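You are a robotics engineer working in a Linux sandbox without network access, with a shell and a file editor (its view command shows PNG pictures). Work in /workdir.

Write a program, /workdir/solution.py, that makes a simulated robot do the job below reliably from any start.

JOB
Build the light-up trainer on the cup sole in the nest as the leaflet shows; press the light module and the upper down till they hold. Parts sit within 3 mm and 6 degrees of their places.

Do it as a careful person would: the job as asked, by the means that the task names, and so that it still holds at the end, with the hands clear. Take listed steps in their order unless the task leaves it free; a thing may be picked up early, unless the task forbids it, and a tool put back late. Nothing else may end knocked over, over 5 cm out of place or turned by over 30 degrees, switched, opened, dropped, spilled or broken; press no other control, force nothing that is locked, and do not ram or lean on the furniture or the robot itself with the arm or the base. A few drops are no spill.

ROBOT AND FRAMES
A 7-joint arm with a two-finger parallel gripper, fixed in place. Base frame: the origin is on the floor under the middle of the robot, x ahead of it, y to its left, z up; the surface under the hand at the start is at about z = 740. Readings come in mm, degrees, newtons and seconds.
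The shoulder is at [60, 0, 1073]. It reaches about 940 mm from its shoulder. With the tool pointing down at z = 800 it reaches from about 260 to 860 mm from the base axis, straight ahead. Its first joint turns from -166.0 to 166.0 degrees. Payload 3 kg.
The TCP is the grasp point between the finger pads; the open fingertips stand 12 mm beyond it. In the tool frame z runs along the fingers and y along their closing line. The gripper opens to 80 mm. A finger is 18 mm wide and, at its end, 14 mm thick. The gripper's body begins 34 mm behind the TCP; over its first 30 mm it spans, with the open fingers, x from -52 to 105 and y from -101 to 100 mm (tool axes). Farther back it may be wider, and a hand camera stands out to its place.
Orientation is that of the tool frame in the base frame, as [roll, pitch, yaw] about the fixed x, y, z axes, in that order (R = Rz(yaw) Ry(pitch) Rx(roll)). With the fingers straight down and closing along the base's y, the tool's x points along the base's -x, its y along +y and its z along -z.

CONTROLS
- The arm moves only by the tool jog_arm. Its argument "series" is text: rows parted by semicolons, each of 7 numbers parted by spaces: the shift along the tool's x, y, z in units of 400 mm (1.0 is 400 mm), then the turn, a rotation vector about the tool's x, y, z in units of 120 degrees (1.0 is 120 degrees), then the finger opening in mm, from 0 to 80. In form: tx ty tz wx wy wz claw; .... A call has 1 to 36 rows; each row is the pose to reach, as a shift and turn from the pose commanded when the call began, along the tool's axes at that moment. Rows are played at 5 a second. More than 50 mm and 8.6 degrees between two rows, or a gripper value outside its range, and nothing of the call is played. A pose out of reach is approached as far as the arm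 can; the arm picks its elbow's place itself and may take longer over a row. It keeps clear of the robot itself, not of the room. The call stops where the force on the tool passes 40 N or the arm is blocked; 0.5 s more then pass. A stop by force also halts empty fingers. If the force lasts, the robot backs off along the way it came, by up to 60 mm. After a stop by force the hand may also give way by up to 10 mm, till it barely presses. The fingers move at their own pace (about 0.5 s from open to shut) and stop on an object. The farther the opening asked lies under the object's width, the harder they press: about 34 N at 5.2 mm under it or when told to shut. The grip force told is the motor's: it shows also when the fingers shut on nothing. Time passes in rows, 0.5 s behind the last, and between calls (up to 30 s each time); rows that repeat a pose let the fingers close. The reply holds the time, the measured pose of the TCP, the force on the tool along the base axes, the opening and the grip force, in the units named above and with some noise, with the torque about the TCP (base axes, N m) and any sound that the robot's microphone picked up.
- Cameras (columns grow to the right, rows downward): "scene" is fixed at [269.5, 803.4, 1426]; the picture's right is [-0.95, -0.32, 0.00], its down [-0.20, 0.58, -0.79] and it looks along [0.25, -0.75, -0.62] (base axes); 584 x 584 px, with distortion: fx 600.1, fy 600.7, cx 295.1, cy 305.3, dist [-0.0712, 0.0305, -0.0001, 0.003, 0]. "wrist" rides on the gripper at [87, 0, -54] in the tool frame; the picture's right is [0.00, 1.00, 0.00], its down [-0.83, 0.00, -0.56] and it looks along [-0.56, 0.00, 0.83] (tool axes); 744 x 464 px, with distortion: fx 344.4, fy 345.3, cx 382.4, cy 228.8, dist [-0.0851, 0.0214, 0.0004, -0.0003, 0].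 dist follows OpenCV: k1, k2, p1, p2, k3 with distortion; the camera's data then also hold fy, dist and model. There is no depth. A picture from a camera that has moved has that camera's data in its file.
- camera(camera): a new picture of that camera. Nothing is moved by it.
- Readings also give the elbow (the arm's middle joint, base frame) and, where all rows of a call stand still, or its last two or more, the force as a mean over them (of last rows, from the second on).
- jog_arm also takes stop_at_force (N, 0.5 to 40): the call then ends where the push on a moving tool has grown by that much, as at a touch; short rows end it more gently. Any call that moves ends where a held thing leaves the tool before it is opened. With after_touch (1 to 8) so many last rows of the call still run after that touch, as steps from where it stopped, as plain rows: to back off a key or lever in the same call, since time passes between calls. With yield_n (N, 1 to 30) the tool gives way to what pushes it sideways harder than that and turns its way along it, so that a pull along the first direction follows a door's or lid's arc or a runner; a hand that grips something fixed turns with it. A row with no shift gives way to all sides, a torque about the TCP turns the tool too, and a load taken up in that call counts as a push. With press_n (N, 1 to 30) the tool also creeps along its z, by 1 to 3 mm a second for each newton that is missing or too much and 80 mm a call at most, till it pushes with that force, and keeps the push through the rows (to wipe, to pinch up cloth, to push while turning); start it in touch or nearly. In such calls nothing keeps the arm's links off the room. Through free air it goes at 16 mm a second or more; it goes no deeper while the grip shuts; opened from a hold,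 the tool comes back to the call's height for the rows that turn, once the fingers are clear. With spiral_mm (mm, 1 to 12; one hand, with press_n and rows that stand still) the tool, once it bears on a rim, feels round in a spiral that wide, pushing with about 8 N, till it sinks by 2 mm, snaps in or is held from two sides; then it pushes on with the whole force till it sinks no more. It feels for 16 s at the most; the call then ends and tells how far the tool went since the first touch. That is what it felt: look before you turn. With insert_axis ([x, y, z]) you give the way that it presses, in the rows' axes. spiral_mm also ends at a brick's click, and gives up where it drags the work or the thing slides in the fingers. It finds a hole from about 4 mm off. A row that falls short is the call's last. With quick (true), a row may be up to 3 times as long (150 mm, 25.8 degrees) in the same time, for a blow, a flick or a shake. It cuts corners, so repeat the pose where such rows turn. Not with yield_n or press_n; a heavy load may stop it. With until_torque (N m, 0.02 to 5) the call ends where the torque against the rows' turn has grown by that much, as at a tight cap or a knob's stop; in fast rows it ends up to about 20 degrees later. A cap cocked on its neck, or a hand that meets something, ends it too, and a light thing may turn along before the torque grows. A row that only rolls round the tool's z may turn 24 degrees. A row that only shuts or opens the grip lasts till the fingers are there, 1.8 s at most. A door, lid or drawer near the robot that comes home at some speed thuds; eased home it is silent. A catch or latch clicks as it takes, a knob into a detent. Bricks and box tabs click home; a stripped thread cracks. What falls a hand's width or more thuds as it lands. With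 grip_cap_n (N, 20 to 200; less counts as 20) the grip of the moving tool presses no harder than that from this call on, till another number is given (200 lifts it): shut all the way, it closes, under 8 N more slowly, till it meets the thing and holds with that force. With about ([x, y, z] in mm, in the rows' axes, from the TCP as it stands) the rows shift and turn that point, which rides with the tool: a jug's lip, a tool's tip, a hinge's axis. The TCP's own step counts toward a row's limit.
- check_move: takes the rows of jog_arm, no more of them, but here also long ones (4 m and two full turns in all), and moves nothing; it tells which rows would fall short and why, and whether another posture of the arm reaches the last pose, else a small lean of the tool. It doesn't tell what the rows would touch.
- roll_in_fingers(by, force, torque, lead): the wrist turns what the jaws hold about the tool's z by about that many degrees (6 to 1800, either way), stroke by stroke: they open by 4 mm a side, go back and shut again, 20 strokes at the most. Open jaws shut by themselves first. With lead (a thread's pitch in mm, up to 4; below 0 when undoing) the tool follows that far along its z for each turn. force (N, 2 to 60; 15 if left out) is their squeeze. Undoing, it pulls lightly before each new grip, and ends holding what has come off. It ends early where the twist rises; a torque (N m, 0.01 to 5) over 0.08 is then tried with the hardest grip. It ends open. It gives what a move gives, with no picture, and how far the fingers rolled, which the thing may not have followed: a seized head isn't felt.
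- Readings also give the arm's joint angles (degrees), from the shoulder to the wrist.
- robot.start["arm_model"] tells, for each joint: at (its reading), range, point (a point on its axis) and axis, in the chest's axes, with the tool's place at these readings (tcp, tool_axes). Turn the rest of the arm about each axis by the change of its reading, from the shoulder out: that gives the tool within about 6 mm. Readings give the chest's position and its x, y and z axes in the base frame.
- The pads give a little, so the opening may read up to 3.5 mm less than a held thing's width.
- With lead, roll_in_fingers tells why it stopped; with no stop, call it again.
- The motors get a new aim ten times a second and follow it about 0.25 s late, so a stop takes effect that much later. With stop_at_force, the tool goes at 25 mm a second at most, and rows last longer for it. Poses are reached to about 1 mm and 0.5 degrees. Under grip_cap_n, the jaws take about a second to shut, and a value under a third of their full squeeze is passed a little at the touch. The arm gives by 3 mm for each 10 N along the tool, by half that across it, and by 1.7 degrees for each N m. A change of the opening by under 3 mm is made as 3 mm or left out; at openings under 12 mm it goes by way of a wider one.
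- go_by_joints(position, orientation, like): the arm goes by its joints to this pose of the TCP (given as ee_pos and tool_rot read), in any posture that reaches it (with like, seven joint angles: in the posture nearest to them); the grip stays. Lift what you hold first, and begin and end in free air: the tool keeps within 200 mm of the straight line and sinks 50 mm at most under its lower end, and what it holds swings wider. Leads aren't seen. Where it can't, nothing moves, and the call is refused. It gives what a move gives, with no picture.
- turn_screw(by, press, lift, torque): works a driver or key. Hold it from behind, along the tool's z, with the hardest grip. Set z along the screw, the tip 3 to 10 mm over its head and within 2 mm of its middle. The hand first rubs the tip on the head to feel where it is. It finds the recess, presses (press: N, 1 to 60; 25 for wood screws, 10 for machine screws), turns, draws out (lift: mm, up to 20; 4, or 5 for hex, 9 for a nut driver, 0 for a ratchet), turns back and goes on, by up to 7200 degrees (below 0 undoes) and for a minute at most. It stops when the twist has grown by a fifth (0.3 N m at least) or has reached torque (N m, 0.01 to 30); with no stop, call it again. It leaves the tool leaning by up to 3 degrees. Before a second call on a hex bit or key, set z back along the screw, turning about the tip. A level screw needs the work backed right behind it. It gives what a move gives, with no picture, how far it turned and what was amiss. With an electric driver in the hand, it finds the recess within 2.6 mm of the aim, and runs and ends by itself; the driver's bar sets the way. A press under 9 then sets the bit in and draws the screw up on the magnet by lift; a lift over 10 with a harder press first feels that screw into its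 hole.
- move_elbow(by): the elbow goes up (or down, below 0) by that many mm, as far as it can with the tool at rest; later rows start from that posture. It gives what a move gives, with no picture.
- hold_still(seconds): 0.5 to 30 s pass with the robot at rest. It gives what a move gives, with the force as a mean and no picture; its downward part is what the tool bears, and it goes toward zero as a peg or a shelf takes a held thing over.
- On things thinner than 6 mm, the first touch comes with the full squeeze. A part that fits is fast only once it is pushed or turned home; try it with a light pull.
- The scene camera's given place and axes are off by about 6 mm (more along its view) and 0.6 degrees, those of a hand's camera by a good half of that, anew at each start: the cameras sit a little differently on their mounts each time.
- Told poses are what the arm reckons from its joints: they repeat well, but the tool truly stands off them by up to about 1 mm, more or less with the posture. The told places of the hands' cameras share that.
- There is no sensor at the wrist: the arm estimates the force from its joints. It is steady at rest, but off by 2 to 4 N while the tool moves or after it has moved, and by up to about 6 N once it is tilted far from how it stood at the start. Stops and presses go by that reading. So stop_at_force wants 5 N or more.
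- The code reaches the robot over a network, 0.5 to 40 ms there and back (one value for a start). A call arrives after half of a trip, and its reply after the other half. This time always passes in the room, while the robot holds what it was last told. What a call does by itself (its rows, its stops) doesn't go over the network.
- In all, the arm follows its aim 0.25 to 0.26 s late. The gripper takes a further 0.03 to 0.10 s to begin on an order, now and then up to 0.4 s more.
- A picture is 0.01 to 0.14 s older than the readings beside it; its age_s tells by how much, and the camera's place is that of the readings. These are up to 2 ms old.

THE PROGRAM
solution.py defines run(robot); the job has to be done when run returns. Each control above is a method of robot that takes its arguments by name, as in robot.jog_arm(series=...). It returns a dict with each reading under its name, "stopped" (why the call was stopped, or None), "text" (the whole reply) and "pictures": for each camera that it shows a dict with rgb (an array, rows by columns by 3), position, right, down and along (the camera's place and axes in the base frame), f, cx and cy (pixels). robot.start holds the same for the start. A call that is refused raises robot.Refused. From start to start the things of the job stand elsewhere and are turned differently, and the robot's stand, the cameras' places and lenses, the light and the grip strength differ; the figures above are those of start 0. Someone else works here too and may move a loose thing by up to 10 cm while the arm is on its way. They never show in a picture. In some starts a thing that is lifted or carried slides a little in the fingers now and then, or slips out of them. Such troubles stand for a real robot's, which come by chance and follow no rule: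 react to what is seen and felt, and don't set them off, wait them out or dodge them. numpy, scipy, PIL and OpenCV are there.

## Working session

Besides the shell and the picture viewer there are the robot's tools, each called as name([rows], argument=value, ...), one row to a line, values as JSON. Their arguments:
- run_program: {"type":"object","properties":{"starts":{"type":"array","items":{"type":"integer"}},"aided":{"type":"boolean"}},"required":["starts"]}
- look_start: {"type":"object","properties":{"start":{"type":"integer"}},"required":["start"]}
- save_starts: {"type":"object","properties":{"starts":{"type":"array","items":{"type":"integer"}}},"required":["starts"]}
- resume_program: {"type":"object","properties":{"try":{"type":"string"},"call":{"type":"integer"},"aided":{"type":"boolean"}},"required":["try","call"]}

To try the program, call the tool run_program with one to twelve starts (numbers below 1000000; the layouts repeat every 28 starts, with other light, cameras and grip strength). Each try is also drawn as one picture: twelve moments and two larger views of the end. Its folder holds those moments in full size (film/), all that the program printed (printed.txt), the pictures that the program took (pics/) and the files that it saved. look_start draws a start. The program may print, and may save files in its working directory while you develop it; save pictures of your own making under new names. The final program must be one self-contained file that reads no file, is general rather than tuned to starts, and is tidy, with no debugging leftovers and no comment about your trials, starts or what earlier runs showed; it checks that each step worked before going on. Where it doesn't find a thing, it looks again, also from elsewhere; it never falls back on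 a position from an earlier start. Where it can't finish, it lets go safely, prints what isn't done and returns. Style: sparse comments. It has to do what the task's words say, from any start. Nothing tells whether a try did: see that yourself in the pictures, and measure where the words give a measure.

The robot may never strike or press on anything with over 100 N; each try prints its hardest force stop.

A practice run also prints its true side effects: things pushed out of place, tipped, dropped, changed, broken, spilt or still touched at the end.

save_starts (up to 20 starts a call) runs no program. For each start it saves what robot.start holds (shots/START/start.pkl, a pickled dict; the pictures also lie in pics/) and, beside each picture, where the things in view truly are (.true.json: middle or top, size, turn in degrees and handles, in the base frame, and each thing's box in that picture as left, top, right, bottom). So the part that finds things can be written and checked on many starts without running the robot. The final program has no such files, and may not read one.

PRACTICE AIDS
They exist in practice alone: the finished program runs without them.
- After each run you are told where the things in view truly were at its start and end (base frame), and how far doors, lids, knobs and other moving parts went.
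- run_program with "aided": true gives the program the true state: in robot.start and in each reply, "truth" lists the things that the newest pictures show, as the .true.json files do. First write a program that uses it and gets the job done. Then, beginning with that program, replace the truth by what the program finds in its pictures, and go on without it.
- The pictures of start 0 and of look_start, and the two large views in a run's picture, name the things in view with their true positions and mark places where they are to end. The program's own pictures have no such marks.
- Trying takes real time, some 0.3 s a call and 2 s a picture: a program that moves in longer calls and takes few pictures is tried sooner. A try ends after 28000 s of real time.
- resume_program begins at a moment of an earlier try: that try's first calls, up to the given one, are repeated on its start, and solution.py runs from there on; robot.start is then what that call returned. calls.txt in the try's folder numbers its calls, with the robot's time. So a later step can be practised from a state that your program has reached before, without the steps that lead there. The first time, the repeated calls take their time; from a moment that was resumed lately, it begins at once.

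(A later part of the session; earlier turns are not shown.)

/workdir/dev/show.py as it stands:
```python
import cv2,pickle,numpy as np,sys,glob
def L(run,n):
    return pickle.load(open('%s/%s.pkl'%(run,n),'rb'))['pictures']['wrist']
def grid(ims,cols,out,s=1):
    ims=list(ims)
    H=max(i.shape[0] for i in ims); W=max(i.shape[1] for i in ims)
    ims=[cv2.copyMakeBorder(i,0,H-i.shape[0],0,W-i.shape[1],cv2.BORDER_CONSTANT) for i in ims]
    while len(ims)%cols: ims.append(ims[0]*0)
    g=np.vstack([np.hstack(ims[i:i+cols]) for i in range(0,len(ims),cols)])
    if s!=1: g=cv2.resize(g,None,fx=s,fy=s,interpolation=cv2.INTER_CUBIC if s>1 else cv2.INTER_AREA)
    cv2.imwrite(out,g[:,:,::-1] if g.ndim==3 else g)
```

View /workdir/dev/a.png

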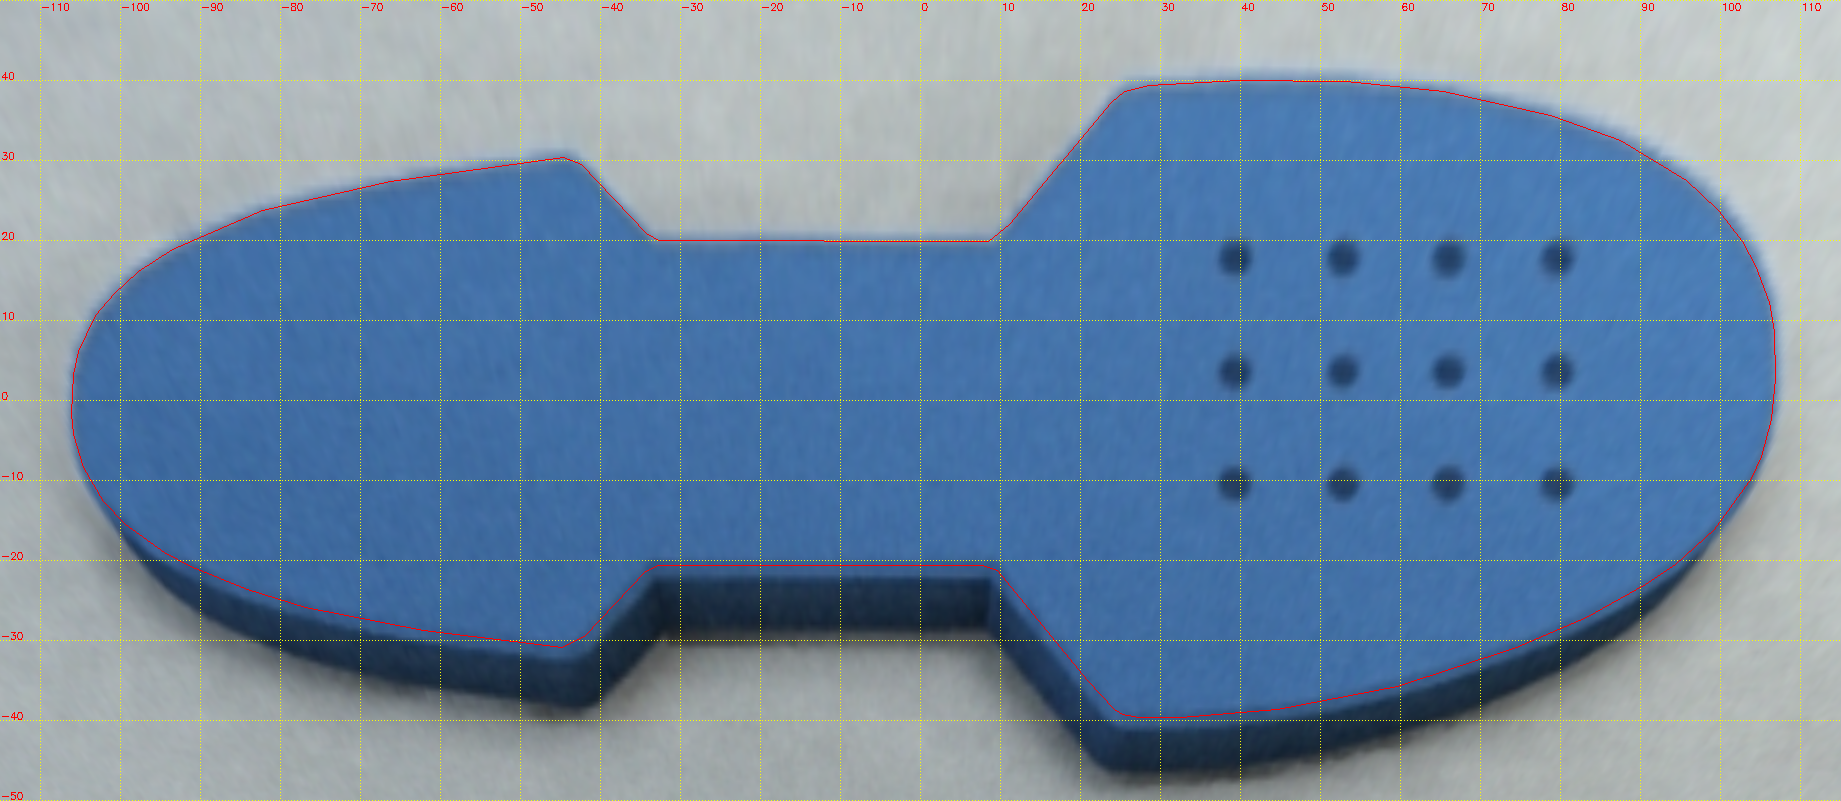

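```bash
cd /workdir; ls dev dev/src dev/exp runs; wc -l dev/src/*; cat dev/mk.sh; cat dev/src/00_base.py dev/src/10_models.py
```

```text
dev:
a.png
b.png
ba.py
ba0.pkl
c.png
exp
geo.py
layouts.txt
lib0.py
load.py
m2.png
m_scene_0.png
m_scene_12.png
m_scene_24.png
m_wrist_0.png
m_wrist_12.png
m_wrist_24.png
mk.sh
mont.py
nests.pkl
show.py
src
t1.py
t10.py
t11.py
t12.py
t13.py
t14.py
t15.py
t16.py
t2.py
t3.py
t4.py
t5.py
t6.py
t7.py
t8.py
t9.py
v.py

dev/exp:
common.py
e1.py
e2.py
e3.py
e4.py
e5.py
e6.py
e7.py
e8.py

dev/src:
00_base.py
10_models.py
20_vision.py
30_arm.py

runs:
003_start1
004_start0
005_start0
006_start0
007_start0
008_start26
009_start0
010_start0
011_start0
012_start0
013_start0
014_start0
015_start0
016_start0
017_start0
018_start0
  167 dev/src/00_base.py
   63 dev/src/10_models.py
  339 dev/src/20_vision.py
  154 dev/src/30_arm.py
  723 total
#!/bin/bash
# usage: mk.sh [extra files]
cd /workdir; cat dev/src/*.py "$@" > solution.py; python -m py_compile solution.py && wc -l solution.py
"""Builds the light-up trainer on the cup sole in the nest. Units: mm, degrees, newtons."""
import cv2
import numpy as np
from scipy.ndimage import map_coordinates
from scipy.spatial import ConvexHull
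from scipy.spatial.transform import Rotation

# ---------------------------------------------------------------- geometry

TABLE = 740.0
DOWN = np.diag([-1.0, 1.0, -1.0])
UP = np.array([0.0, 0.0, 1.0])


def vec(*a):
    return np.array(a, float)


def unit(a):
    return a / np.linalg.norm(a, axis=-1, keepdims=True)


def turn(w):
    return Rotation.from_rotvec(w, degrees=True).as_matrix()


def rotvec(R):
    return Rotation.from_matrix(R).as_rotvec(degrees=True)


def rx(a):
    return turn([a, 0, 0])


def ry(a):
    return turn([0, a, 0])


def rz(a):
    return turn([0, 0, a])


def wrap(a, period=360.0):
    return (a + period / 2) % period - period / 2


def heading(v):
    return np.degrees(np.arctan2(v[1], v[0]))


class Pose:
    def __init__(self, p=(0, 0, 0), R=np.eye(3)):
        self.p, self.R = np.array(p, float), np.array(R, float)

    def __call__(self, points):
        return np.asarray(points, float) @ self.R.T + self.p

    def __matmul__(self, other):
        return Pose(self(other.p), self.R @ other.R)

    def __add__(self, shift):
        return Pose(self.p + shift, self.R)

    def __sub__(self, shift):
        return Pose(self.p - shift, self.R)

    def __repr__(self):
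        return '(%.1f %.1f %.1f | %.1f %.1f %.1f)' % (*self.p, *Rotation.from_matrix(self.R).as_euler('xyz', True))

    @property
    def inv(self):
        return Pose(-self.p @ self.R, self.R.T)

    @property
    def yaw(self):
        return heading(self.R[:, 0])

    @property
    def tilt(self):
        return np.degrees(np.arccos(np.clip(self.R[2, 2], -1, 1)))

    def moved(self, d):
        """Shifted by d[:3] and turned about its own origin by d[3:], both in the outer frame."""
        return Pose(self.p + d[:3], turn(d[3:]) @ self.R)

    def gap(self, other):
        return np.linalg.norm(self.p - other.p), np.linalg.norm(rotvec(self.R.T @ other.R))


def flat(x, y, z, yaw):
    return Pose((x, y, z), rz(yaw))


def lift(xy, z):
    return np.c_[xy, np.broadcast_to(z, len(xy))]


def disc(r, n=32):
    a = np.arange(n) * 2 * np.pi / n
    return r * np.c_[np.cos(a), np.sin(a)]


def rounded(length, width, r, n=4):
    a = np.linspace(0, np.pi / 2, n)
    corners = [(1, 1), (-1, 1), (-1, -1), (1, -1)]
    return np.vstack([vec(*c) * vec(length / 2 - r, width / 2 - r)
                      + r * np.c_[np.cos(a + k * np.pi / 2), np.sin(a + k * np.pi / 2)]
                      for k, c in enumerate(corners)])


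def grown(outline, by):
    """A counter-clockwise outline with each side moved outward."""
    side = unit(np.roll(outline, -1, 0) - outline)
    n = np.c_[side[:, 1], -side[:, 0]]
    m = n + np.roll(n, 1, 0)
    return outline + by * m / np.sum(m * n, 1, keepdims=True)


def along(outline, spacing):
    """Evenly spaced points of a closed outline, and its direction at each."""
    ring = np.vstack([outline, outline[:1]])
    s = np.r_[0, np.cumsum(np.linalg.norm(np.diff(ring, axis=0), axis=1))]
    n = int(s[-1] / spacing)
    at = (np.arange(n) + 0.5) * s[-1] / n
    k = np.searchsorted(s, at) - 1
    side = unit(ring[k + 1] - ring[k])
    return ring[k] + side * (at - s[k])[:, None], side


def box(x0, x1, y0, y1, z0, z1):
    return vec(*[(x, y, z) for x in (x0, x1) for y in (y0, y1) for z in (z0, z1)])


def slab(outline, z0, z1):
    return np.vstack([lift(outline, z0), lift(outline, z1)])


class Solid:
    """A convex body."""

    def __init__(self, points, planes=None):
        if planes is None:
            shell = ConvexHull(points)
            points, planes = points[shell.vertices], np.unique(shell.equations.round(3), axis=0)
        self.points, self.planes = points, planes
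        self.low, self.high = points.min(0), points.max(0)

    def at(self, pose):
        n = self.planes[:, :3] @ pose.R.T
        return Solid(pose(self.points), np.c_[n, self.planes[:, 3] - n @ pose.p])

    def beyond(self, points):
        return (points @ self.planes[:, :3].T + self.planes[:, 3]).min(0).max()


def clearance(these, those, enough=30.0):
    """A lower bound of the least distance between two lists of solids, up to `enough`."""
    if not these or not those:
        return enough
    low, high = np.array([b.low for b in those]), np.array([b.high for b in those])
    for a in these:
        apart = np.maximum(low - a.high, a.low - high).max(1)
        for k in np.flatnonzero(apart < enough):
            enough = min(enough, max(apart[k], a.beyond(those[k].points), those[k].beyond(a.points)))
    return enough


# ---------------------------------------------------------------- the kit
# The sole's frame: x to the toe, z up, origin on the floor inside the cup.

FLOOR = 21.6
RIM = 22.0
PART_HEIGHT = 15.0
WALL = vec((-108, 0), (-106, -9), (-100, -17), (-90, -23.5), (-80, -27), (-60, -31), (-40, -34), (-20, -36.5),
           (0, -39), (30, -41), (50, -39.6), (70, -34), (90, -24), (100, -17), (108, -6), (110, 5), (107, 17),
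           (100, 27.6), (90, 34), (70, 41), (50, 42.4), (30, 42), (0, 39.5), (-20, 37), (-40, 34), (-60, 31.5),
           (-80, 27), (-90, 23.5), (-100, 17), (-106, 9))
NEST_BLOCK = rounded(252, 122, 8) + (-2.7, 0)
NEST_PLATE = rounded(296, 138, 8) + (-3, 0)


def prism(outline, height, bevel):
    h = height / 2
    inner = grown(outline, -bevel)
    return np.vstack([lift(inner, -h), lift(outline, bevel - h), lift(outline, h - bevel), lift(inner, h)])


class Kind:
    """A small part: a prism with its origin in its middle. `period` is the turn that maps it onto itself."""

    def __init__(self, name, outline, period, hue, rests):
        self.name, self.outline, self.period, self.hue = name, outline, period, hue
        self.points = prism(outline, PART_HEIGHT, 0.8)
        self.rests = [np.eye(3)] + rests

    def resting(self, R):
        return -(self.points @ R.T)[:, 2].min()


HEEL_POD = Kind('heel pod', disc(10), 0, (13, 34, 0.45), [rx(90)])
FORE_POD = Kind('forefoot pod', disc(10), 0, (90, 140, 0.25), [rx(90)])
BAR = Kind('light bar', rounded(30, 8, 1.5), 180, (-24, 12, 0.33), [rx(90), ry(90)])
MODULE = Kind('light module', rounded(28, 22, 2.5), 180, None, [rx(90), ry(90)])
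ARCH = Kind('arch support', rounded(18, 48, 4.5), 180, (245, 280, 0.33), [ry(90)])
TOE_PAD = Kind('toe pad', vec((-11, -20.5), (-9.5, -21.7), (3, -20), (11, -9), (11, 9), (3, 20), (-9.5, 21.7),
                              (-11, 20.5)), 360, (41, 58, 0.56), [ry(-90), ry(90)])
KINDS = [HEEL_POD, BAR, MODULE, ARCH, FORE_POD, TOE_PAD]


class Pocket:
    def __init__(self, kind, x, y):
        self.kind, self.at = kind, vec(x, y)
        self.outline = grown(kind.outline, 0.5 if kind.period else 0.42) + self.at


POCKETS = [Pocket(HEEL_POD, -89.1, 0), Pocket(HEEL_POD, -64.05, 15.5), Pocket(HEEL_POD, -64.05, -15.55),
           Pocket(BAR, -27, 25), Pocket(BAR, -27, -25), Pocket(MODULE, -29, 0), Pocket(ARCH, 9, 0),
           Pocket(FORE_POD, 44, 20.05), Pocket(FORE_POD, 44, -15.95), Pocket(TOE_PAD, 80.05, 4.1)]


CAMERA = Pose((86.6, 0, -54), ry(-34.2) @ rz(90))


def finger_hulls(width):
    """Convex pieces of the two fingers in the tool frame."""
    pad = box(-9, 9, -1, 14, -6, 12)
    shank = np.vstack([box(-9, 9, 8, 15, -6, -6), box(-11, 11, 6, 27, -45, -26)])
    return [(piece + (0, width / 2, 0)) * (1, side, 1) for piece in (pad, shank) for side in (1, -1)]
```

```bash
cd /workdir; cat dev/src/20_vision.py
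```

```text
# ---------------------------------------------------------------- pictures

def fill(canvas, uv, value=1):
    cv2.fillPoly(canvas, [np.int32(np.clip(uv, -3e4, 3e4) * 16)], value, shift=4)


def hull(uv):
    return cv2.convexHull(np.float32(uv), returnPoints=False)[:, 0]


def dilate(mask, r):
    return cv2.dilate(np.uint8(mask), cv2.getStructuringElement(cv2.MORPH_ELLIPSE, (2 * r + 1,) * 2)) > 0


def inside(outline, points):
    """Signed distance of each point to an outline, positive inside."""
    o = np.float32(outline)
    return np.array([cv2.pointPolygonTest(o, (float(x), float(y)), True) for x, y in np.atleast_2d(points)[:, :2]])


class View:
    """One picture, white-balanced so that the bench top is 1."""

    def __init__(self, reply, camera='wrist', mount=Pose()):
        self.pic = pic = reply['pictures'][camera]
        axes = Rotation.from_matrix(vec(pic['right'], pic['down'], pic['along']).T).as_matrix()
        self.told = Pose(pic['position'], axes)
        self.eye = self.told @ mount
        self.tool = self.told @ CAMERA.inv
        self.focal = vec(pic['f'], pic.get('fy', pic['f']))
        self.centre = vec(pic['cx'], pic['cy'])
        self.dist = vec(*pic.get('dist', [0] * 5))
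        rgb = np.float32(pic['rgb'])
        self.shape = rgb.shape[:2]
        some = rgb[::4, ::4].reshape(-1, 3)
        level = some.mean(1)
        pale = (np.ptp(some, axis=1) < 0.22 * level) & (level >= np.percentile(level, 40))
        white = np.median(some[pale] if pale.sum() > 200 else some, 0)
        self.rgb = cv2.GaussianBlur(rgb / np.float32(white), (0, 0), 0.7)
        self.grey = self.rgb.mean(2)
        self.hue, self.sat, _ = cv2.split(cv2.cvtColor(self.rgb, cv2.COLOR_RGB2HSV))
        self.hidden = np.zeros(self.shape, bool)
        if camera == 'wrist':
            self.hidden = dilate(self.cover([self.tool(h) for h in finger_hulls(reply['width'])]),
                                 3 if mount.p.any() else 14)

    def project(self, points, eye=None):
        eye = eye or self.eye
        c = (np.atleast_2d(points) - eye.p) @ eye.R
        depth = np.maximum(c[:, 2], np.hypot(c[:, 0], c[:, 1]) / 2.2 + 1e-6)
        x, y = c[:, 0] / depth, c[:, 1] / depth
        k1, k2, p1, p2, k3 = self.dist
        r = x * x + y * y
        return np.c_[x * k + 2 * p1 * x * y + p2 * (r + 2 * x * x),
                     y * k + p1 * (r + 2 * y * y) + 2 * p2 * x * y] * self.focal + self.centre

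    def rays(self, uv):
        n = (np.atleast_2d(uv) - self.centre) / self.focal
        n = cv2.undistortPoints(n.reshape(-1, 1, 2), np.eye(3), self.dist).reshape(-1, 2)
        return lift(n, 1.0) @ self.eye.R.T

    def on_level(self, uv, z):
        d = self.rays(uv)
        return self.eye.p + d * ((z - self.eye.p[2]) / np.minimum(d[:, 2], -1e-3))[:, None]

    def sees(self, uv, margin=2):
        ok = np.all((uv >= margin) & (uv < vec(*self.shape[::-1]) - 1 - margin), 1)
        k = np.int32(np.round(uv[ok]))
        ok[ok] = ~self.hidden[k[:, 1], k[:, 0]]
        return ok

    def cover(self, solids):
        """The pixels that these convex solids take up."""
        canvas = np.zeros(self.shape, np.uint8)
        for points in solids:
            uv = self.project(points)
            fill(canvas, uv[hull(uv)])
        return canvas > 0

    def from_above(self, image, frame, half, mm):
        """The image laid onto the xy plane of a frame; NaN where it isn't seen."""
        x, y = np.meshgrid(*[np.arange(-round(h / mm), round(h / mm) + 1) * mm for h in half])
        uv = np.float32(self.project(frame(lift(np.c_[x.ravel(), y.ravel()], 0.0)))).reshape(*x.shape, 2)
        image = np.where(self.hidden, np.float32(np.nan), np.float32(image))
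        return cv2.remap(image, uv, None, cv2.INTER_LINEAR, borderValue=np.nan)

    def coloured(self, hue):
        if hue is None:
            return (self.grey < 0.42) & (self.sat < 0.4) & ~self.hidden
        low, high, least = hue
        return ((self.hue - low) % 360 < high - low) & (self.sat > least) & (self.grey > 0.1) & ~self.hidden

    def likeness(self, hue):
        """An image that falls off at the outline of a thing of this colour."""
        if hue is None:
            return 1 - np.minimum(self.grey, 0.9)
        middle, half = (hue[0] + hue[1]) / 2, (hue[1] - hue[0]) / 2
        return self.sat * np.clip(1.6 - abs(wrap(self.hue - middle)) / (half + 22), 0, 1)

    def edges(self, image, uv, normal, reach, least):
        """The steepest fall of the image along each normal."""
        t = np.arange(-reach - 1, reach + 1.01, 0.25)
        at = uv[:, None] + normal[:, None] * t[:, None]
        profile = map_coordinates(image, [at[..., 1], at[..., 0]], order=1, mode='nearest')
        fall, t = profile[:, :-8] - profile[:, 8:], t[4:-4]
        k, top = fall.argmax(1), fall.max(1)
        weight = np.maximum(fall - 0.6 * top[:, None], 0) * (abs(t - t[k, None]) < 2)
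        found = uv + normal * ((weight * t).sum(1) / (weight.sum(1) + 1e-9))[:, None]
        return found, (k > 0) & (k < len(t) - 1) & (top > least) & self.sees(found) & self.sees(uv)


def solve(misfit, x, scale, spread, rounds=4):
    """Robust Gauss-Newton. Residuals are weighed against `scale`, and x is drawn to 0 against `spread`."""
    x = np.array(x, float)
    stiff = np.ones(len(x)) / np.square(spread)
    for _ in range(rounds):
        r = misfit(x)
        J = np.array([(misfit(x + step) - r) / 0.01 for step in 0.01 * np.eye(len(x))])
        Jw = J / (scale ** 2 + r * r / 2)
        x -= np.linalg.solve(Jw @ J.T + np.diag(stiff), Jw @ r + stiff * x)
    return x


# ---------------------------------------------------------------- the nest and its pockets

def nest_candidates(view):
    """Rough poses of dark frames with a pale inside and a pale surround, best first."""
    mm, half = 5.0, 1100
    grey = view.from_above(view.grey, flat(0, 0, TABLE + FLOOR, 0), (half, half), mm)
    seen = np.isfinite(grey)
    dark = np.where(seen, np.clip((0.66 - np.nan_to_num(grey)) / 0.16, 0, 1), 0.4).astype(np.float32)
    best, turned = np.full(dark.shape, -9.0), np.zeros(dark.shape)
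    for yaw in range(0, 180, 6):
        kernel = np.zeros((81, 81), np.float32)
        for outline, zone in ((rounded(350, 200, 40), 1), (rounded(310, 160, 20), 0), (rounded(264, 128, 6), 2),
                              (rounded(232, 92, 40), 0), (rounded(190, 60, 28), 3)):
            fill(kernel, outline @ rz(yaw)[:2, :2].T / mm + 40, zone)
        kernel = sum(w * (kernel == zone) / np.sum(kernel == zone) for zone, w in ((1, -0.8), (2, 1), (3, -0.6)))
        score = cv2.filter2D(dark, -1, np.float32(kernel))
        turned[score > best] = yaw
        best = np.maximum(best, score)
    found = []
    while len(found) < 3 and best.max() > 0.12:
        row, col = np.unravel_index(best.argmax(), best.shape)
        found.append((best.max(), flat(col * mm - half, row * mm - half, TABLE + FLOOR, turned[row, col])))
        cv2.circle(best, (int(col), int(row)), 24, -9, -1)
    return found


def match_pockets(view, rough):
    """The pose near a rough one, either way round, at which the pattern of pockets fits best."""
    pattern = np.ones((61, 201), np.float32)
    for pocket in POCKETS:
        fill(pattern, pocket.outline + (100, 30), 0)
    pattern = cv2.GaussianBlur(pattern, (0, 0), 0.8)
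    best = (-1, rough)
    for yaw in np.r_[-14:15:2, 166:195:2]:
        frame = rough @ flat(0, 0, 0, yaw)
        grey = np.nan_to_num(view.from_above(view.grey, frame, (145, 75), 1.0), nan=0.6)
        score = cv2.matchTemplate(grey, pattern, cv2.TM_CCOEFF_NORMED)
        row, col = np.unravel_index(score.argmax(), score.shape)
        if score.max() > best[0]:
            best = (score.max(), frame @ flat(col - 45, row - 45, 0, 0))
    return best


def pocket_edges(view, eye, sole, pockets, reach):
    """Model points on the rims of empty pockets, where they show in the picture, and the normals there."""
    points, side = map(np.vstack, zip(*[along(p.outline, 2.5) for p in pockets]))
    points = lift(points, 0.0)
    uv = view.project(sole(points), eye)
    tangent = unit(view.project(sole(points + lift(side, 0.0)), eye) - uv)
    normal = np.c_[-tangent[:, 1], tangent[:, 0]]
    found, ok = view.edges(-view.grey, uv, normal, reach, 0.045)
    sight = sole.inv(eye.p) - points
    clear = inside(WALL, points + sight * (RIM + 1) / sight[:, 2:]) > 0
    ok &= clear
    return points[ok], found[ok], normal[ok]


def calibrate(views, sole):
    """The hand camera's offset on its mount and the sole's pose, from views all round."""
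    def unpack(x):
        return Pose(x[:3], turn(x[3:6])), sole.moved(np.r_[x[6:9], 0, 0, x[9]])

    def misfit(x):
        mount, pose = unpack(x)
        return np.concatenate([np.sum((v.project(pose(P), v.told @ mount) - uv) * n, 1)
                               for v, (P, uv, n) in zip(views, seen)])

    x = np.zeros(10)
    rough = [match_pockets(v, sole)[1] for v in views]
    seen = [pocket_edges(v, v.eye, pose, POCKETS, 5) for v, pose in zip(views, rough)]
    for reach, scale in ((4, 3.0), (2.5, 0.8), (2, 0.4), (2, 0.4)):
        x = solve(misfit, x, scale, (1, 1, 1, 0.15, 0.15, 0.15, 20, 20, 0.2, 5), 6)
        error = np.median(abs(misfit(x)))
        mount, pose = unpack(x)
        seen = [pocket_edges(v, v.told @ mount, pose, POCKETS, reach) for v in views]
    return mount, pose, error


def sole_shift(view, sole, pockets):
    """How far the empty pockets stand off their expected places in this picture, or None."""
    def misfit(x):
        return np.sum((view.project(sole(P) + np.r_[x, 0]) - uv) * n, 1)

    x = np.zeros(2)
    for reach in (6, 3, 2):
        P, uv, n = pocket_edges(view, view.eye, sole + np.r_[x, 0], pockets, reach)
        if len(P) < 12:
            return None
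        x = solve(misfit, x, reach / 5, 0.7)
    return np.r_[x, 0] if np.median(abs(misfit(x))) < 0.5 else None


# ---------------------------------------------------------------- small parts

def fit_outline(view, image, points, pose_of, x, spread, reaches, least=0.1, ignore=None):
    """Moves a convex solid till its outline lies on the image's edges. Gives x and the share that fits."""
    share = 0.0
    for reach in reaches:
        uv = view.project(pose_of(x)(points))
        ring = hull(uv)
        s = np.r_[0, np.cumsum(np.linalg.norm(np.diff(uv[np.r_[ring, ring[0]]], axis=0), axis=1))]
        at = np.linspace(0, s[-1], int(np.clip(s[-1] / 2, 24, 160)), endpoint=False) + 0.1
        k = np.searchsorted(s, at) - 1
        a, b = ring[k], np.roll(ring, -1)[k]
        P = points[a] + (points[b] - points[a]) * ((at - s[k]) / (s[k + 1] - s[k]))[:, None]
        tangent = unit(uv[b] - uv[a])
        normal = np.c_[tangent[:, 1], -tangent[:, 0]]
        start = view.project(pose_of(x)(P))
        open_ = view.sees(start)
        if ignore is not None:
            k = np.int32(np.round(start[open_]))
            open_[open_] = ~ignore[k[:, 1], k[:, 0]]
        found, ok = view.edges(image, start, normal, reach, least)
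        ok &= open_
        if ok.sum() < 10:
            return x, 0.0

        def off(x):
            return np.sum((view.project(pose_of(x)(P[ok])) - found[ok]) * normal[ok], 1)

        x = solve(off, x, max(0.4, reach / 4), spread, 3)
        share = np.sum(abs(off(x)) < 0.8) / max(open_.sum(), 0.4 * len(P))
    return x, share


def overlap(view, mask, unknown, points):
    """Intersection over union of a solid's outline with a mask, and the share of the solid that shows."""
    uv = view.project(points)
    rows, cols = mask.nonzero() if not isinstance(mask, tuple) else mask
    low = np.int32(np.floor(uv.min(0))) - 1
    size = np.int32(np.ceil(uv.max(0))) + 2 - low
    canvas = np.zeros(size[::-1], np.uint8)
    fill(canvas, (uv[hull(uv)] - uv.mean(0)) * (1 - 1.0 / size.mean()) + uv.mean(0) - low)
    r, c = canvas.nonzero()
    whole = len(r)
    r, c = r + low[1], c + low[0]
    on = (r >= 0) & (c >= 0) & (r < view.shape[0]) & (c < view.shape[1])
    shown = np.sum(~unknown[r[on], c[on]])
    r, c = rows - low[1], cols - low[0]
    on = (r >= 0) & (c >= 0) & (r < size[1]) & (c < size[0])
    both = canvas[r[on], c[on]].sum()
    return both / (shown + len(rows) - both + 1e-9), shown / max(whole, 1)


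class Part:
    def __init__(self, kind, pose, score, shown=1.0):
        self.kind, self.pose, self.score, self.shown = kind, pose, score, shown

    @property
    def upright(self):
        return self.pose.tilt < 8

    @property
    def points(self):
        return self.pose(self.kind.points)


def fit_part(view, kind, blob, unknown, level):
    """The best resting pose of a part on a level for a blob of pixels."""
    middle = vec(blob[1].mean(), blob[0].mean())
    image = view.likeness(kind.hue)
    tries = []
    for n, R in enumerate(kind.rests):
        at = view.on_level(middle, level + kind.resting(R))[0]
        span = 1 if n == 0 and not kind.period else 360 if kind.period == 360 else 180
        poses = [Pose(at, rz(yaw) @ R) for yaw in range(0, span, 10)]
        fits = np.array([overlap(view, blob, unknown, p(kind.points))[0] for p in poses])
        peaks = [k for k in np.argsort(-fits) if fits[k] >= max(fits[k - 1], fits[(k + 1) % len(fits)])]
        tries += [(fits[k], n, poses[k]) for k in peaks[:2]]
    top = max(t[0] for t in tries)
    best = None
    for first, n, pose in tries:
        if first < max(0.4, top - 0.15):
            continue
        spin = 1 if n or kind.period else 0

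        def pose_of(x):
            return pose.moved(vec(x[0], x[1], 0, 0, 0, x[2] * spin))

        x, share = fit_outline(view, image, kind.points, pose_of, np.zeros(3), 30, (5, 3, 2), ignore=unknown)
        fit, shown = overlap(view, blob, unknown, pose_of(x)(kind.points))
        score = (fit + share) / 2 - (0.05 if n else 0)
        if best is None or score > best.score:
            best = Part(kind, pose_of(x), score, shown)
    return best


def find_parts(view, kind, allowed, unknown=None, level=TABLE):
    """All parts of a kind that rest on a level, at places that allowed(point) accepts."""
    unknown = view.hidden if unknown is None else view.hidden | unknown
    mask = np.uint8(view.coloured(kind.hue) & ~unknown)
    mask = cv2.morphologyEx(mask, cv2.MORPH_CLOSE, np.ones((3, 3), np.uint8))
    parts = []
    for contour in cv2.findContours(mask, cv2.RETR_EXTERNAL, cv2.CHAIN_APPROX_SIMPLE)[0]:
        if cv2.contourArea(contour) < 25:
            continue
        at = view.on_level(contour[:, 0].mean(0), level + 8)[0]
        if not allowed(at):
            continue
        uv = view.project(kind.points + at)
        usual = cv2.contourArea(np.float32(uv[hull(uv)]))
        canvas = np.zeros(view.shape, np.uint8)
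        cv2.drawContours(canvas, [cv2.convexHull(contour) if kind.hue is None else contour], 0, 1, -1)
        blob = (canvas & ~unknown).nonzero()
        if not 0.25 < len(blob[0]) / usual < 3.5:
            continue
        found = [fit_part(view, kind, blob, unknown, level)]
        if (not found[0] or found[0].score < 0.6) and len(blob[0]) > 1.2 * usual:
            xy = np.c_[blob[1], blob[0]] - vec(blob[1].mean(), blob[0].mean())
            side = xy @ np.linalg.eigh(xy.T @ xy)[1][:, 1] > 0
            found = [fit_part(view, kind, (blob[0][s], blob[1][s]), unknown, level) for s in (side, ~side)]
        parts += [p for p in found if p and p.score > 0.5]
    return parts
```

```bash
cd /workdir; cat dev/src/30_arm.py; cat dev/exp/common.py; cat dev/load.py
```

```text
# ---------------------------------------------------------------- the arm

HAND = [Solid(p) for p in (np.vstack([box(-22, 22, -101, 101, -34, -34), box(-32, 32, -103, 103, -105, -65)]),
                           box(-53, -25, -18, 18, -80, -37),
                           np.vstack([box(97, 97, -16, 16, -43, -43), box(76, 110, -16, 16, -80, -58)]),
                           box(-42, 42, -92, 104, -145, -100),
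                           slab(disc(52, 8), -265, -100))]
FINGER = [Solid(box(-9, 9, 0, 14, -6, 12)),
          Solid(np.vstack([box(-9, 9, 9, 14, -1, -1), box(-10.5, 10.5, 12, 26, -34, -19)]))]
BALL = np.vstack([lift(disc(0.72, 6), -0.75), lift(disc(1.08, 8), 0.0), lift(disc(0.72, 6), 0.75), UP, -UP])


class Stuck(Exception):
    """The job can't go on."""


def fingers(pose, width):
    return [piece.at(pose @ flat(0, 0, 0, side) @ Pose((0, width / 2, 0))) for side in (0, 180) for piece in FINGER]


def hand(pose, width):
    return fingers(pose, width) + [piece.at(pose) for piece in HAND]


def pointing(at, yaw, lean=0.0):
    """A tool pose with the fingers down, or leaning about their closing line; the camera is on the -x side."""
    return Pose(at, rz(yaw) @ DOWN @ ry(lean))


def line(a, b, step=40.0, swing=8.0):
    """Poses from a, exclusive, to b."""
    d, w = b.p - a.p, rotvec(b.R @ a.R.T)
    n = int(np.ceil(max(np.linalg.norm(d) / step, np.linalg.norm(w) / swing, 1e-6)))
    return [a.moved(np.r_[d, w] * k / n) for k in range(1, n + 1)]


class Arm:
    def __init__(self, robot):
        self.robot, self.mount, self.bias = robot, Pose(), np.zeros(3)
        model = robot.start['arm_model']
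        chest = vec(*robot.start['chest position'])
        self.zero, self.limits = vec(*model['at']), vec(*model['range'])
        self.pivots, self.axes = vec(*model['point']) + chest, unit(vec(*model['axis']))
        self.tcp = Pose(chest + model['tcp'], Rotation.from_matrix(vec(*model['tool_axes']).T).as_matrix())
        self.shoulder = self.pivots[0]
        self.read(robot.start)
        self.aim, self.claw = self.pose, self.width

    def read(self, reply):
        self.last = reply
        self.pose = Pose(self.bias + reply['ee_pos'], Rotation.from_euler('xyz', reply['tool_rot'], True).as_matrix())
        self.force, self.width = vec(*reply['ft_force']), reply['width']

    def look(self, camera='wrist'):
        reply = {**self.last, **self.robot.camera(camera=camera)}
        if camera != 'wrist':
            return View(reply, camera)
        view = View(reply, camera, self.mount)
        drift = 0.4 * (view.tool.p - self.pose.p)
        self.bias, self.pose, self.aim = self.bias + drift, self.pose + drift, self.aim + drift
        return view

    # Kinematics

    def polar(self, pose):
        """Bearing, radius and height about the shoulder, then the tool's yaw and lean relative to the bearing."""
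        d = pose.p - self.shoulder
        R = rz(-heading(d)) @ pose.R @ DOWN
        axis = np.cross(UP, R[:, 2])
        lean = axis * np.degrees(np.arccos(np.clip(R[2, 2], -1, 1))) / (np.linalg.norm(axis) + 1e-12)
        yaw = wrap(heading((turn(-lean) @ R)[:, 0]) - 45) + 45
        return vec(heading(d), np.hypot(d[0], d[1]), pose.p[2], yaw, lean[0], lean[1])

    def unpolar(self, c):
        return flat(*self.shoulder[:2], 0, c[0]) @ Pose((c[1], 0, c[2]), turn([c[4], c[5], 0]) @ rz(c[3]) @ DOWN)

    def posture(self, pose, spare=8.0):
        """Joint angles and joint places with the elbow up, or None where the pose is out of reach."""
        c = self.polar(pose)
        q = vec(c[0], 0.14 * (c[1] - 330), 0, 150 - 0.13 * (c[1] - 200), 0, 50, -c[3])
        free = [0, 1, 3, 4, 5, 6]
        for _ in range(14):
            T, places, axes = Pose(), [], []
            for pivot, axis, R in zip(self.pivots, self.axes, turn(self.axes * (q - self.zero)[:, None])):
                places.append(T(pivot))
                axes.append(T.R @ axis)
                T = T @ Pose(pivot - R @ pivot, R)
            T = T @ self.tcp
            error = np.r_[pose.p - T.p, 4 * rotvec(pose.R @ T.R.T)]
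            if np.linalg.norm(error) < 1:
                inner = np.all((q > self.limits[:, 0] + spare) & (q < self.limits[:, 1] - spare))
                return (q, places) if inner and q[3] > 30 + spare else None
            J = np.c_[np.radians(np.cross(axes, T.p - vec(*places))), 4 * vec(*axes)][free]
            step = np.linalg.solve(J @ J.T + 0.01 * np.eye(6), J @ error)
            q[free] += step * min(1, 30 / abs(step).max())
        return None

    def room(self, pose, width, obstacles, enough=30.0):
        """The clearance of hand and forearm at a pose; -inf where it is out of reach."""
        posture = self.posture(pose)
        if posture is None:
            return -np.inf
        elbow, wrist = posture[1][3], posture[1][4]
        forearm = Solid(np.vstack([66 * BALL + wrist, 66 * BALL + elbow]))
        return clearance(hand(pose, width) + [forearm], obstacles, enough)

    def arc(self, a, b, step=40.0):
        """Poses from a, exclusive, to b, swinging about the shoulder and inside the last joint's range."""
        a, d = self.polar(a), self.polar(b) - self.polar(a)
        way = np.linalg.norm([np.radians(d[0]) * (a[1] + max(d[1], 0)), d[1], d[2]])
        swing = np.hypot(d[0] + d[3], np.hypot(d[4], d[5])) + 0.5 * min(abs(d[0]), np.hypot(d[4], d[5]))
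        n = int(np.ceil(max(way / step, swing / (step / 5.5), 1e-6)))
        return [self.unpolar(a + d * k / n) for k in range(1, n + 1)]

    # Motion

    def play(self, poses, **options):
        """Runs through the poses; gives the reason where it was stopped."""
        for k in range(0, len(poses), 36):
            steps = [self.aim.inv @ pose for pose in poses[k:k + 36]]
            series = '; '.join('%.6f %.6f %.6f %.6f %.6f %.6f %.2f' % (*s.p / 400, *rotvec(s.R) / 120, self.claw)
                               for s in steps)
            self.read(self.robot.jog_arm(series=series, **options))
            self.aim = poses[k:k + 36][-1]
            off, askew = self.aim.gap(self.pose)
            if self.last['stopped'] or off > 1.3 or askew > 0.6:
                self.aim = self.pose
            if self.last['stopped']:
                return self.last['stopped']
        return None

    def move(self, pose, step=25.0, **options):
        return self.play(line(self.aim, pose, step, step / 5) + [pose], **options)

    def settle(self, pose, within=0.3):
        """Goes to a pose nearby and corrects what the readings show to be left."""
        self.move(pose)
        for _ in range(3):
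            off, askew = self.pose.gap(pose)
            if off < within and askew < within:
                break
            self.aim = self.pose
            self.play([pose + 3 * UP, pose + UP, pose, pose])

    def grip(self, opening):
        self.claw = float(np.clip(opening, 0, 80))
        self.play([self.aim] * 3)
        return self.width

    def touch(self, pose, force=6.0, step=1.5):
        """Goes slowly toward a pose; true if it met something on the way."""
        return bool(self.play(line(self.aim, pose, step, 2) + [pose], stop_at_force=force))


import pickle
np.set_printoptions(suppress=True, precision=2, linewidth=200)
def keep(arm, name, camera='wrist'):
    real = arm.robot.camera
    def spy(**k):
        r = real(**k); arm.truth = r.get('truth'); pickle.dump({**arm.last, **r}, open(name + '.pkl', 'wb')); return r
    class Proxy: camera = staticmethod(spy)
    robot, arm.robot = arm.robot, Proxy
    v = arm.look(camera); arm.robot = robot
    return v
def tr(arm, name, sole):
    return [(sole.inv(t['centre']).round(1).tolist(), int(wrap(t['yaw'] - sole.yaw)), t['tilt']) for t in arm.truth if t['name'] == name and np.linalg.norm(sole.inv(t['centre'])[:2] / (125, 55)) < 1]
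def pick(arm, kind, xy, close, name, depth=4.5, sole=None):
    arm.claw = 60
    hop(arm, pointing((*xy, 820), 0))
    v = keep(arm, name)
    part = min(find_parts(v, kind, lambda p: np.linalg.norm(p[:2] - xy) < 110), key=lambda p: np.linalg.norm(p.pose.p[:2] - xy))
    if not kind.period: part.pose = flat(*part.pose.p, -90)
    G = pointing((0, 0, 7.5 - depth + 12), close)
    G = min([G, Pose(R=rz(180)) @ G], key=lambda g: abs(arm.polar(part.pose @ g)[3] - 45))
    w = np.ptp((G.inv(kind.points))[:, 1])
    arm.claw = w + 14
    T = part.pose @ G
    hop(arm, T + 25 * UP, 820); arm.settle(T)
    arm.grip(w - 6)
    held = arm.pose.inv @ part.pose
    held.p[1] = 0
    return G, held, w
def say(arm, t=''):
    print(t, arm.last['clock'], arm.pose, 'F', arm.force, 'w', arm.width, arm.last['gripper_force'], (arm.last['stopped'] or '')[:40])
def hop(arm, pose, z=880):
    a = arm.aim + UP * max(0, z - arm.aim.p[2]); b = pose + UP * max(0, z - pose.p[2])
    r = arm.play(line(arm.aim, a) + arm.arc(a, b) + line(b, pose, 25) + [pose])
    if r: print('hop stopped', r)
def calib(arm, sole):
    views = []
    for k, (x, y, z, yaw, lean) in enumerate(((0, 0, 130, 0, 0), (-30, 40, 110, 90, 0), (30, -40, 110, 180, 0), (0, 40, 110, -90, 0), (40, 0, 130, 45, 25))):
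        hop(arm, pointing(sole((x, y, z)), yaw, lean)); views.append(keep(arm, 'cal%d' % k))
    arm.mount, sole, err = calibrate(views, sole)
    print('calib', arm.mount, sole, err)
    return sole
import glob,sys,json,pickle,time
sys.path.insert(0,'/workdir/dev')
for _f in sorted(glob.glob('/workdir/dev/src/*.py')): exec(compile(open(_f).read(),_f,'exec'))
from show import grid
np.set_printoptions(suppress=True,precision=2,linewidth=200)
def rep(run,n): return pickle.load(open(glob.glob('/workdir/runs/%03d_*/%s.pkl'%(run,n))[0],'rb'))
def shot(s): return pickle.load(open(f'/workdir/shots/{s}/start.pkl','rb'))
def truth(s):
    T={}
    for c in('scene','wrist'):
        for t in json.load(open(f'/workdir/shots/{s}/pics/000_{c}.true.json'))['things']: T[(t['name'],tuple(t['centre']))]=t
    return list(T.values())
CAM=Pose((87,0,-54),Rotation.from_matrix(vec((0,1,0),(-.8272,0,-.562),(-.562,0,.8272)).T).as_matrix())
_rep=rep
def rep(run,n,w=80):
    r=_rep(run,n)
    if 'ee_pos' not in r:
        p=r['pictures']['wrist']; T=Pose(p['position'],Rotation.from_matrix(vec(p['right'],p['down'],p['along']).T).as_matrix())@CAM.inv
        r.update(ee_pos=T.p,tool_rot=Rotation.from_matrix(T.R).as_euler('xyz',True),width=w)
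    return r
M0=Pose((1.73,1.19,1.64),turn([-0.16,0.2,-0.28]))
```

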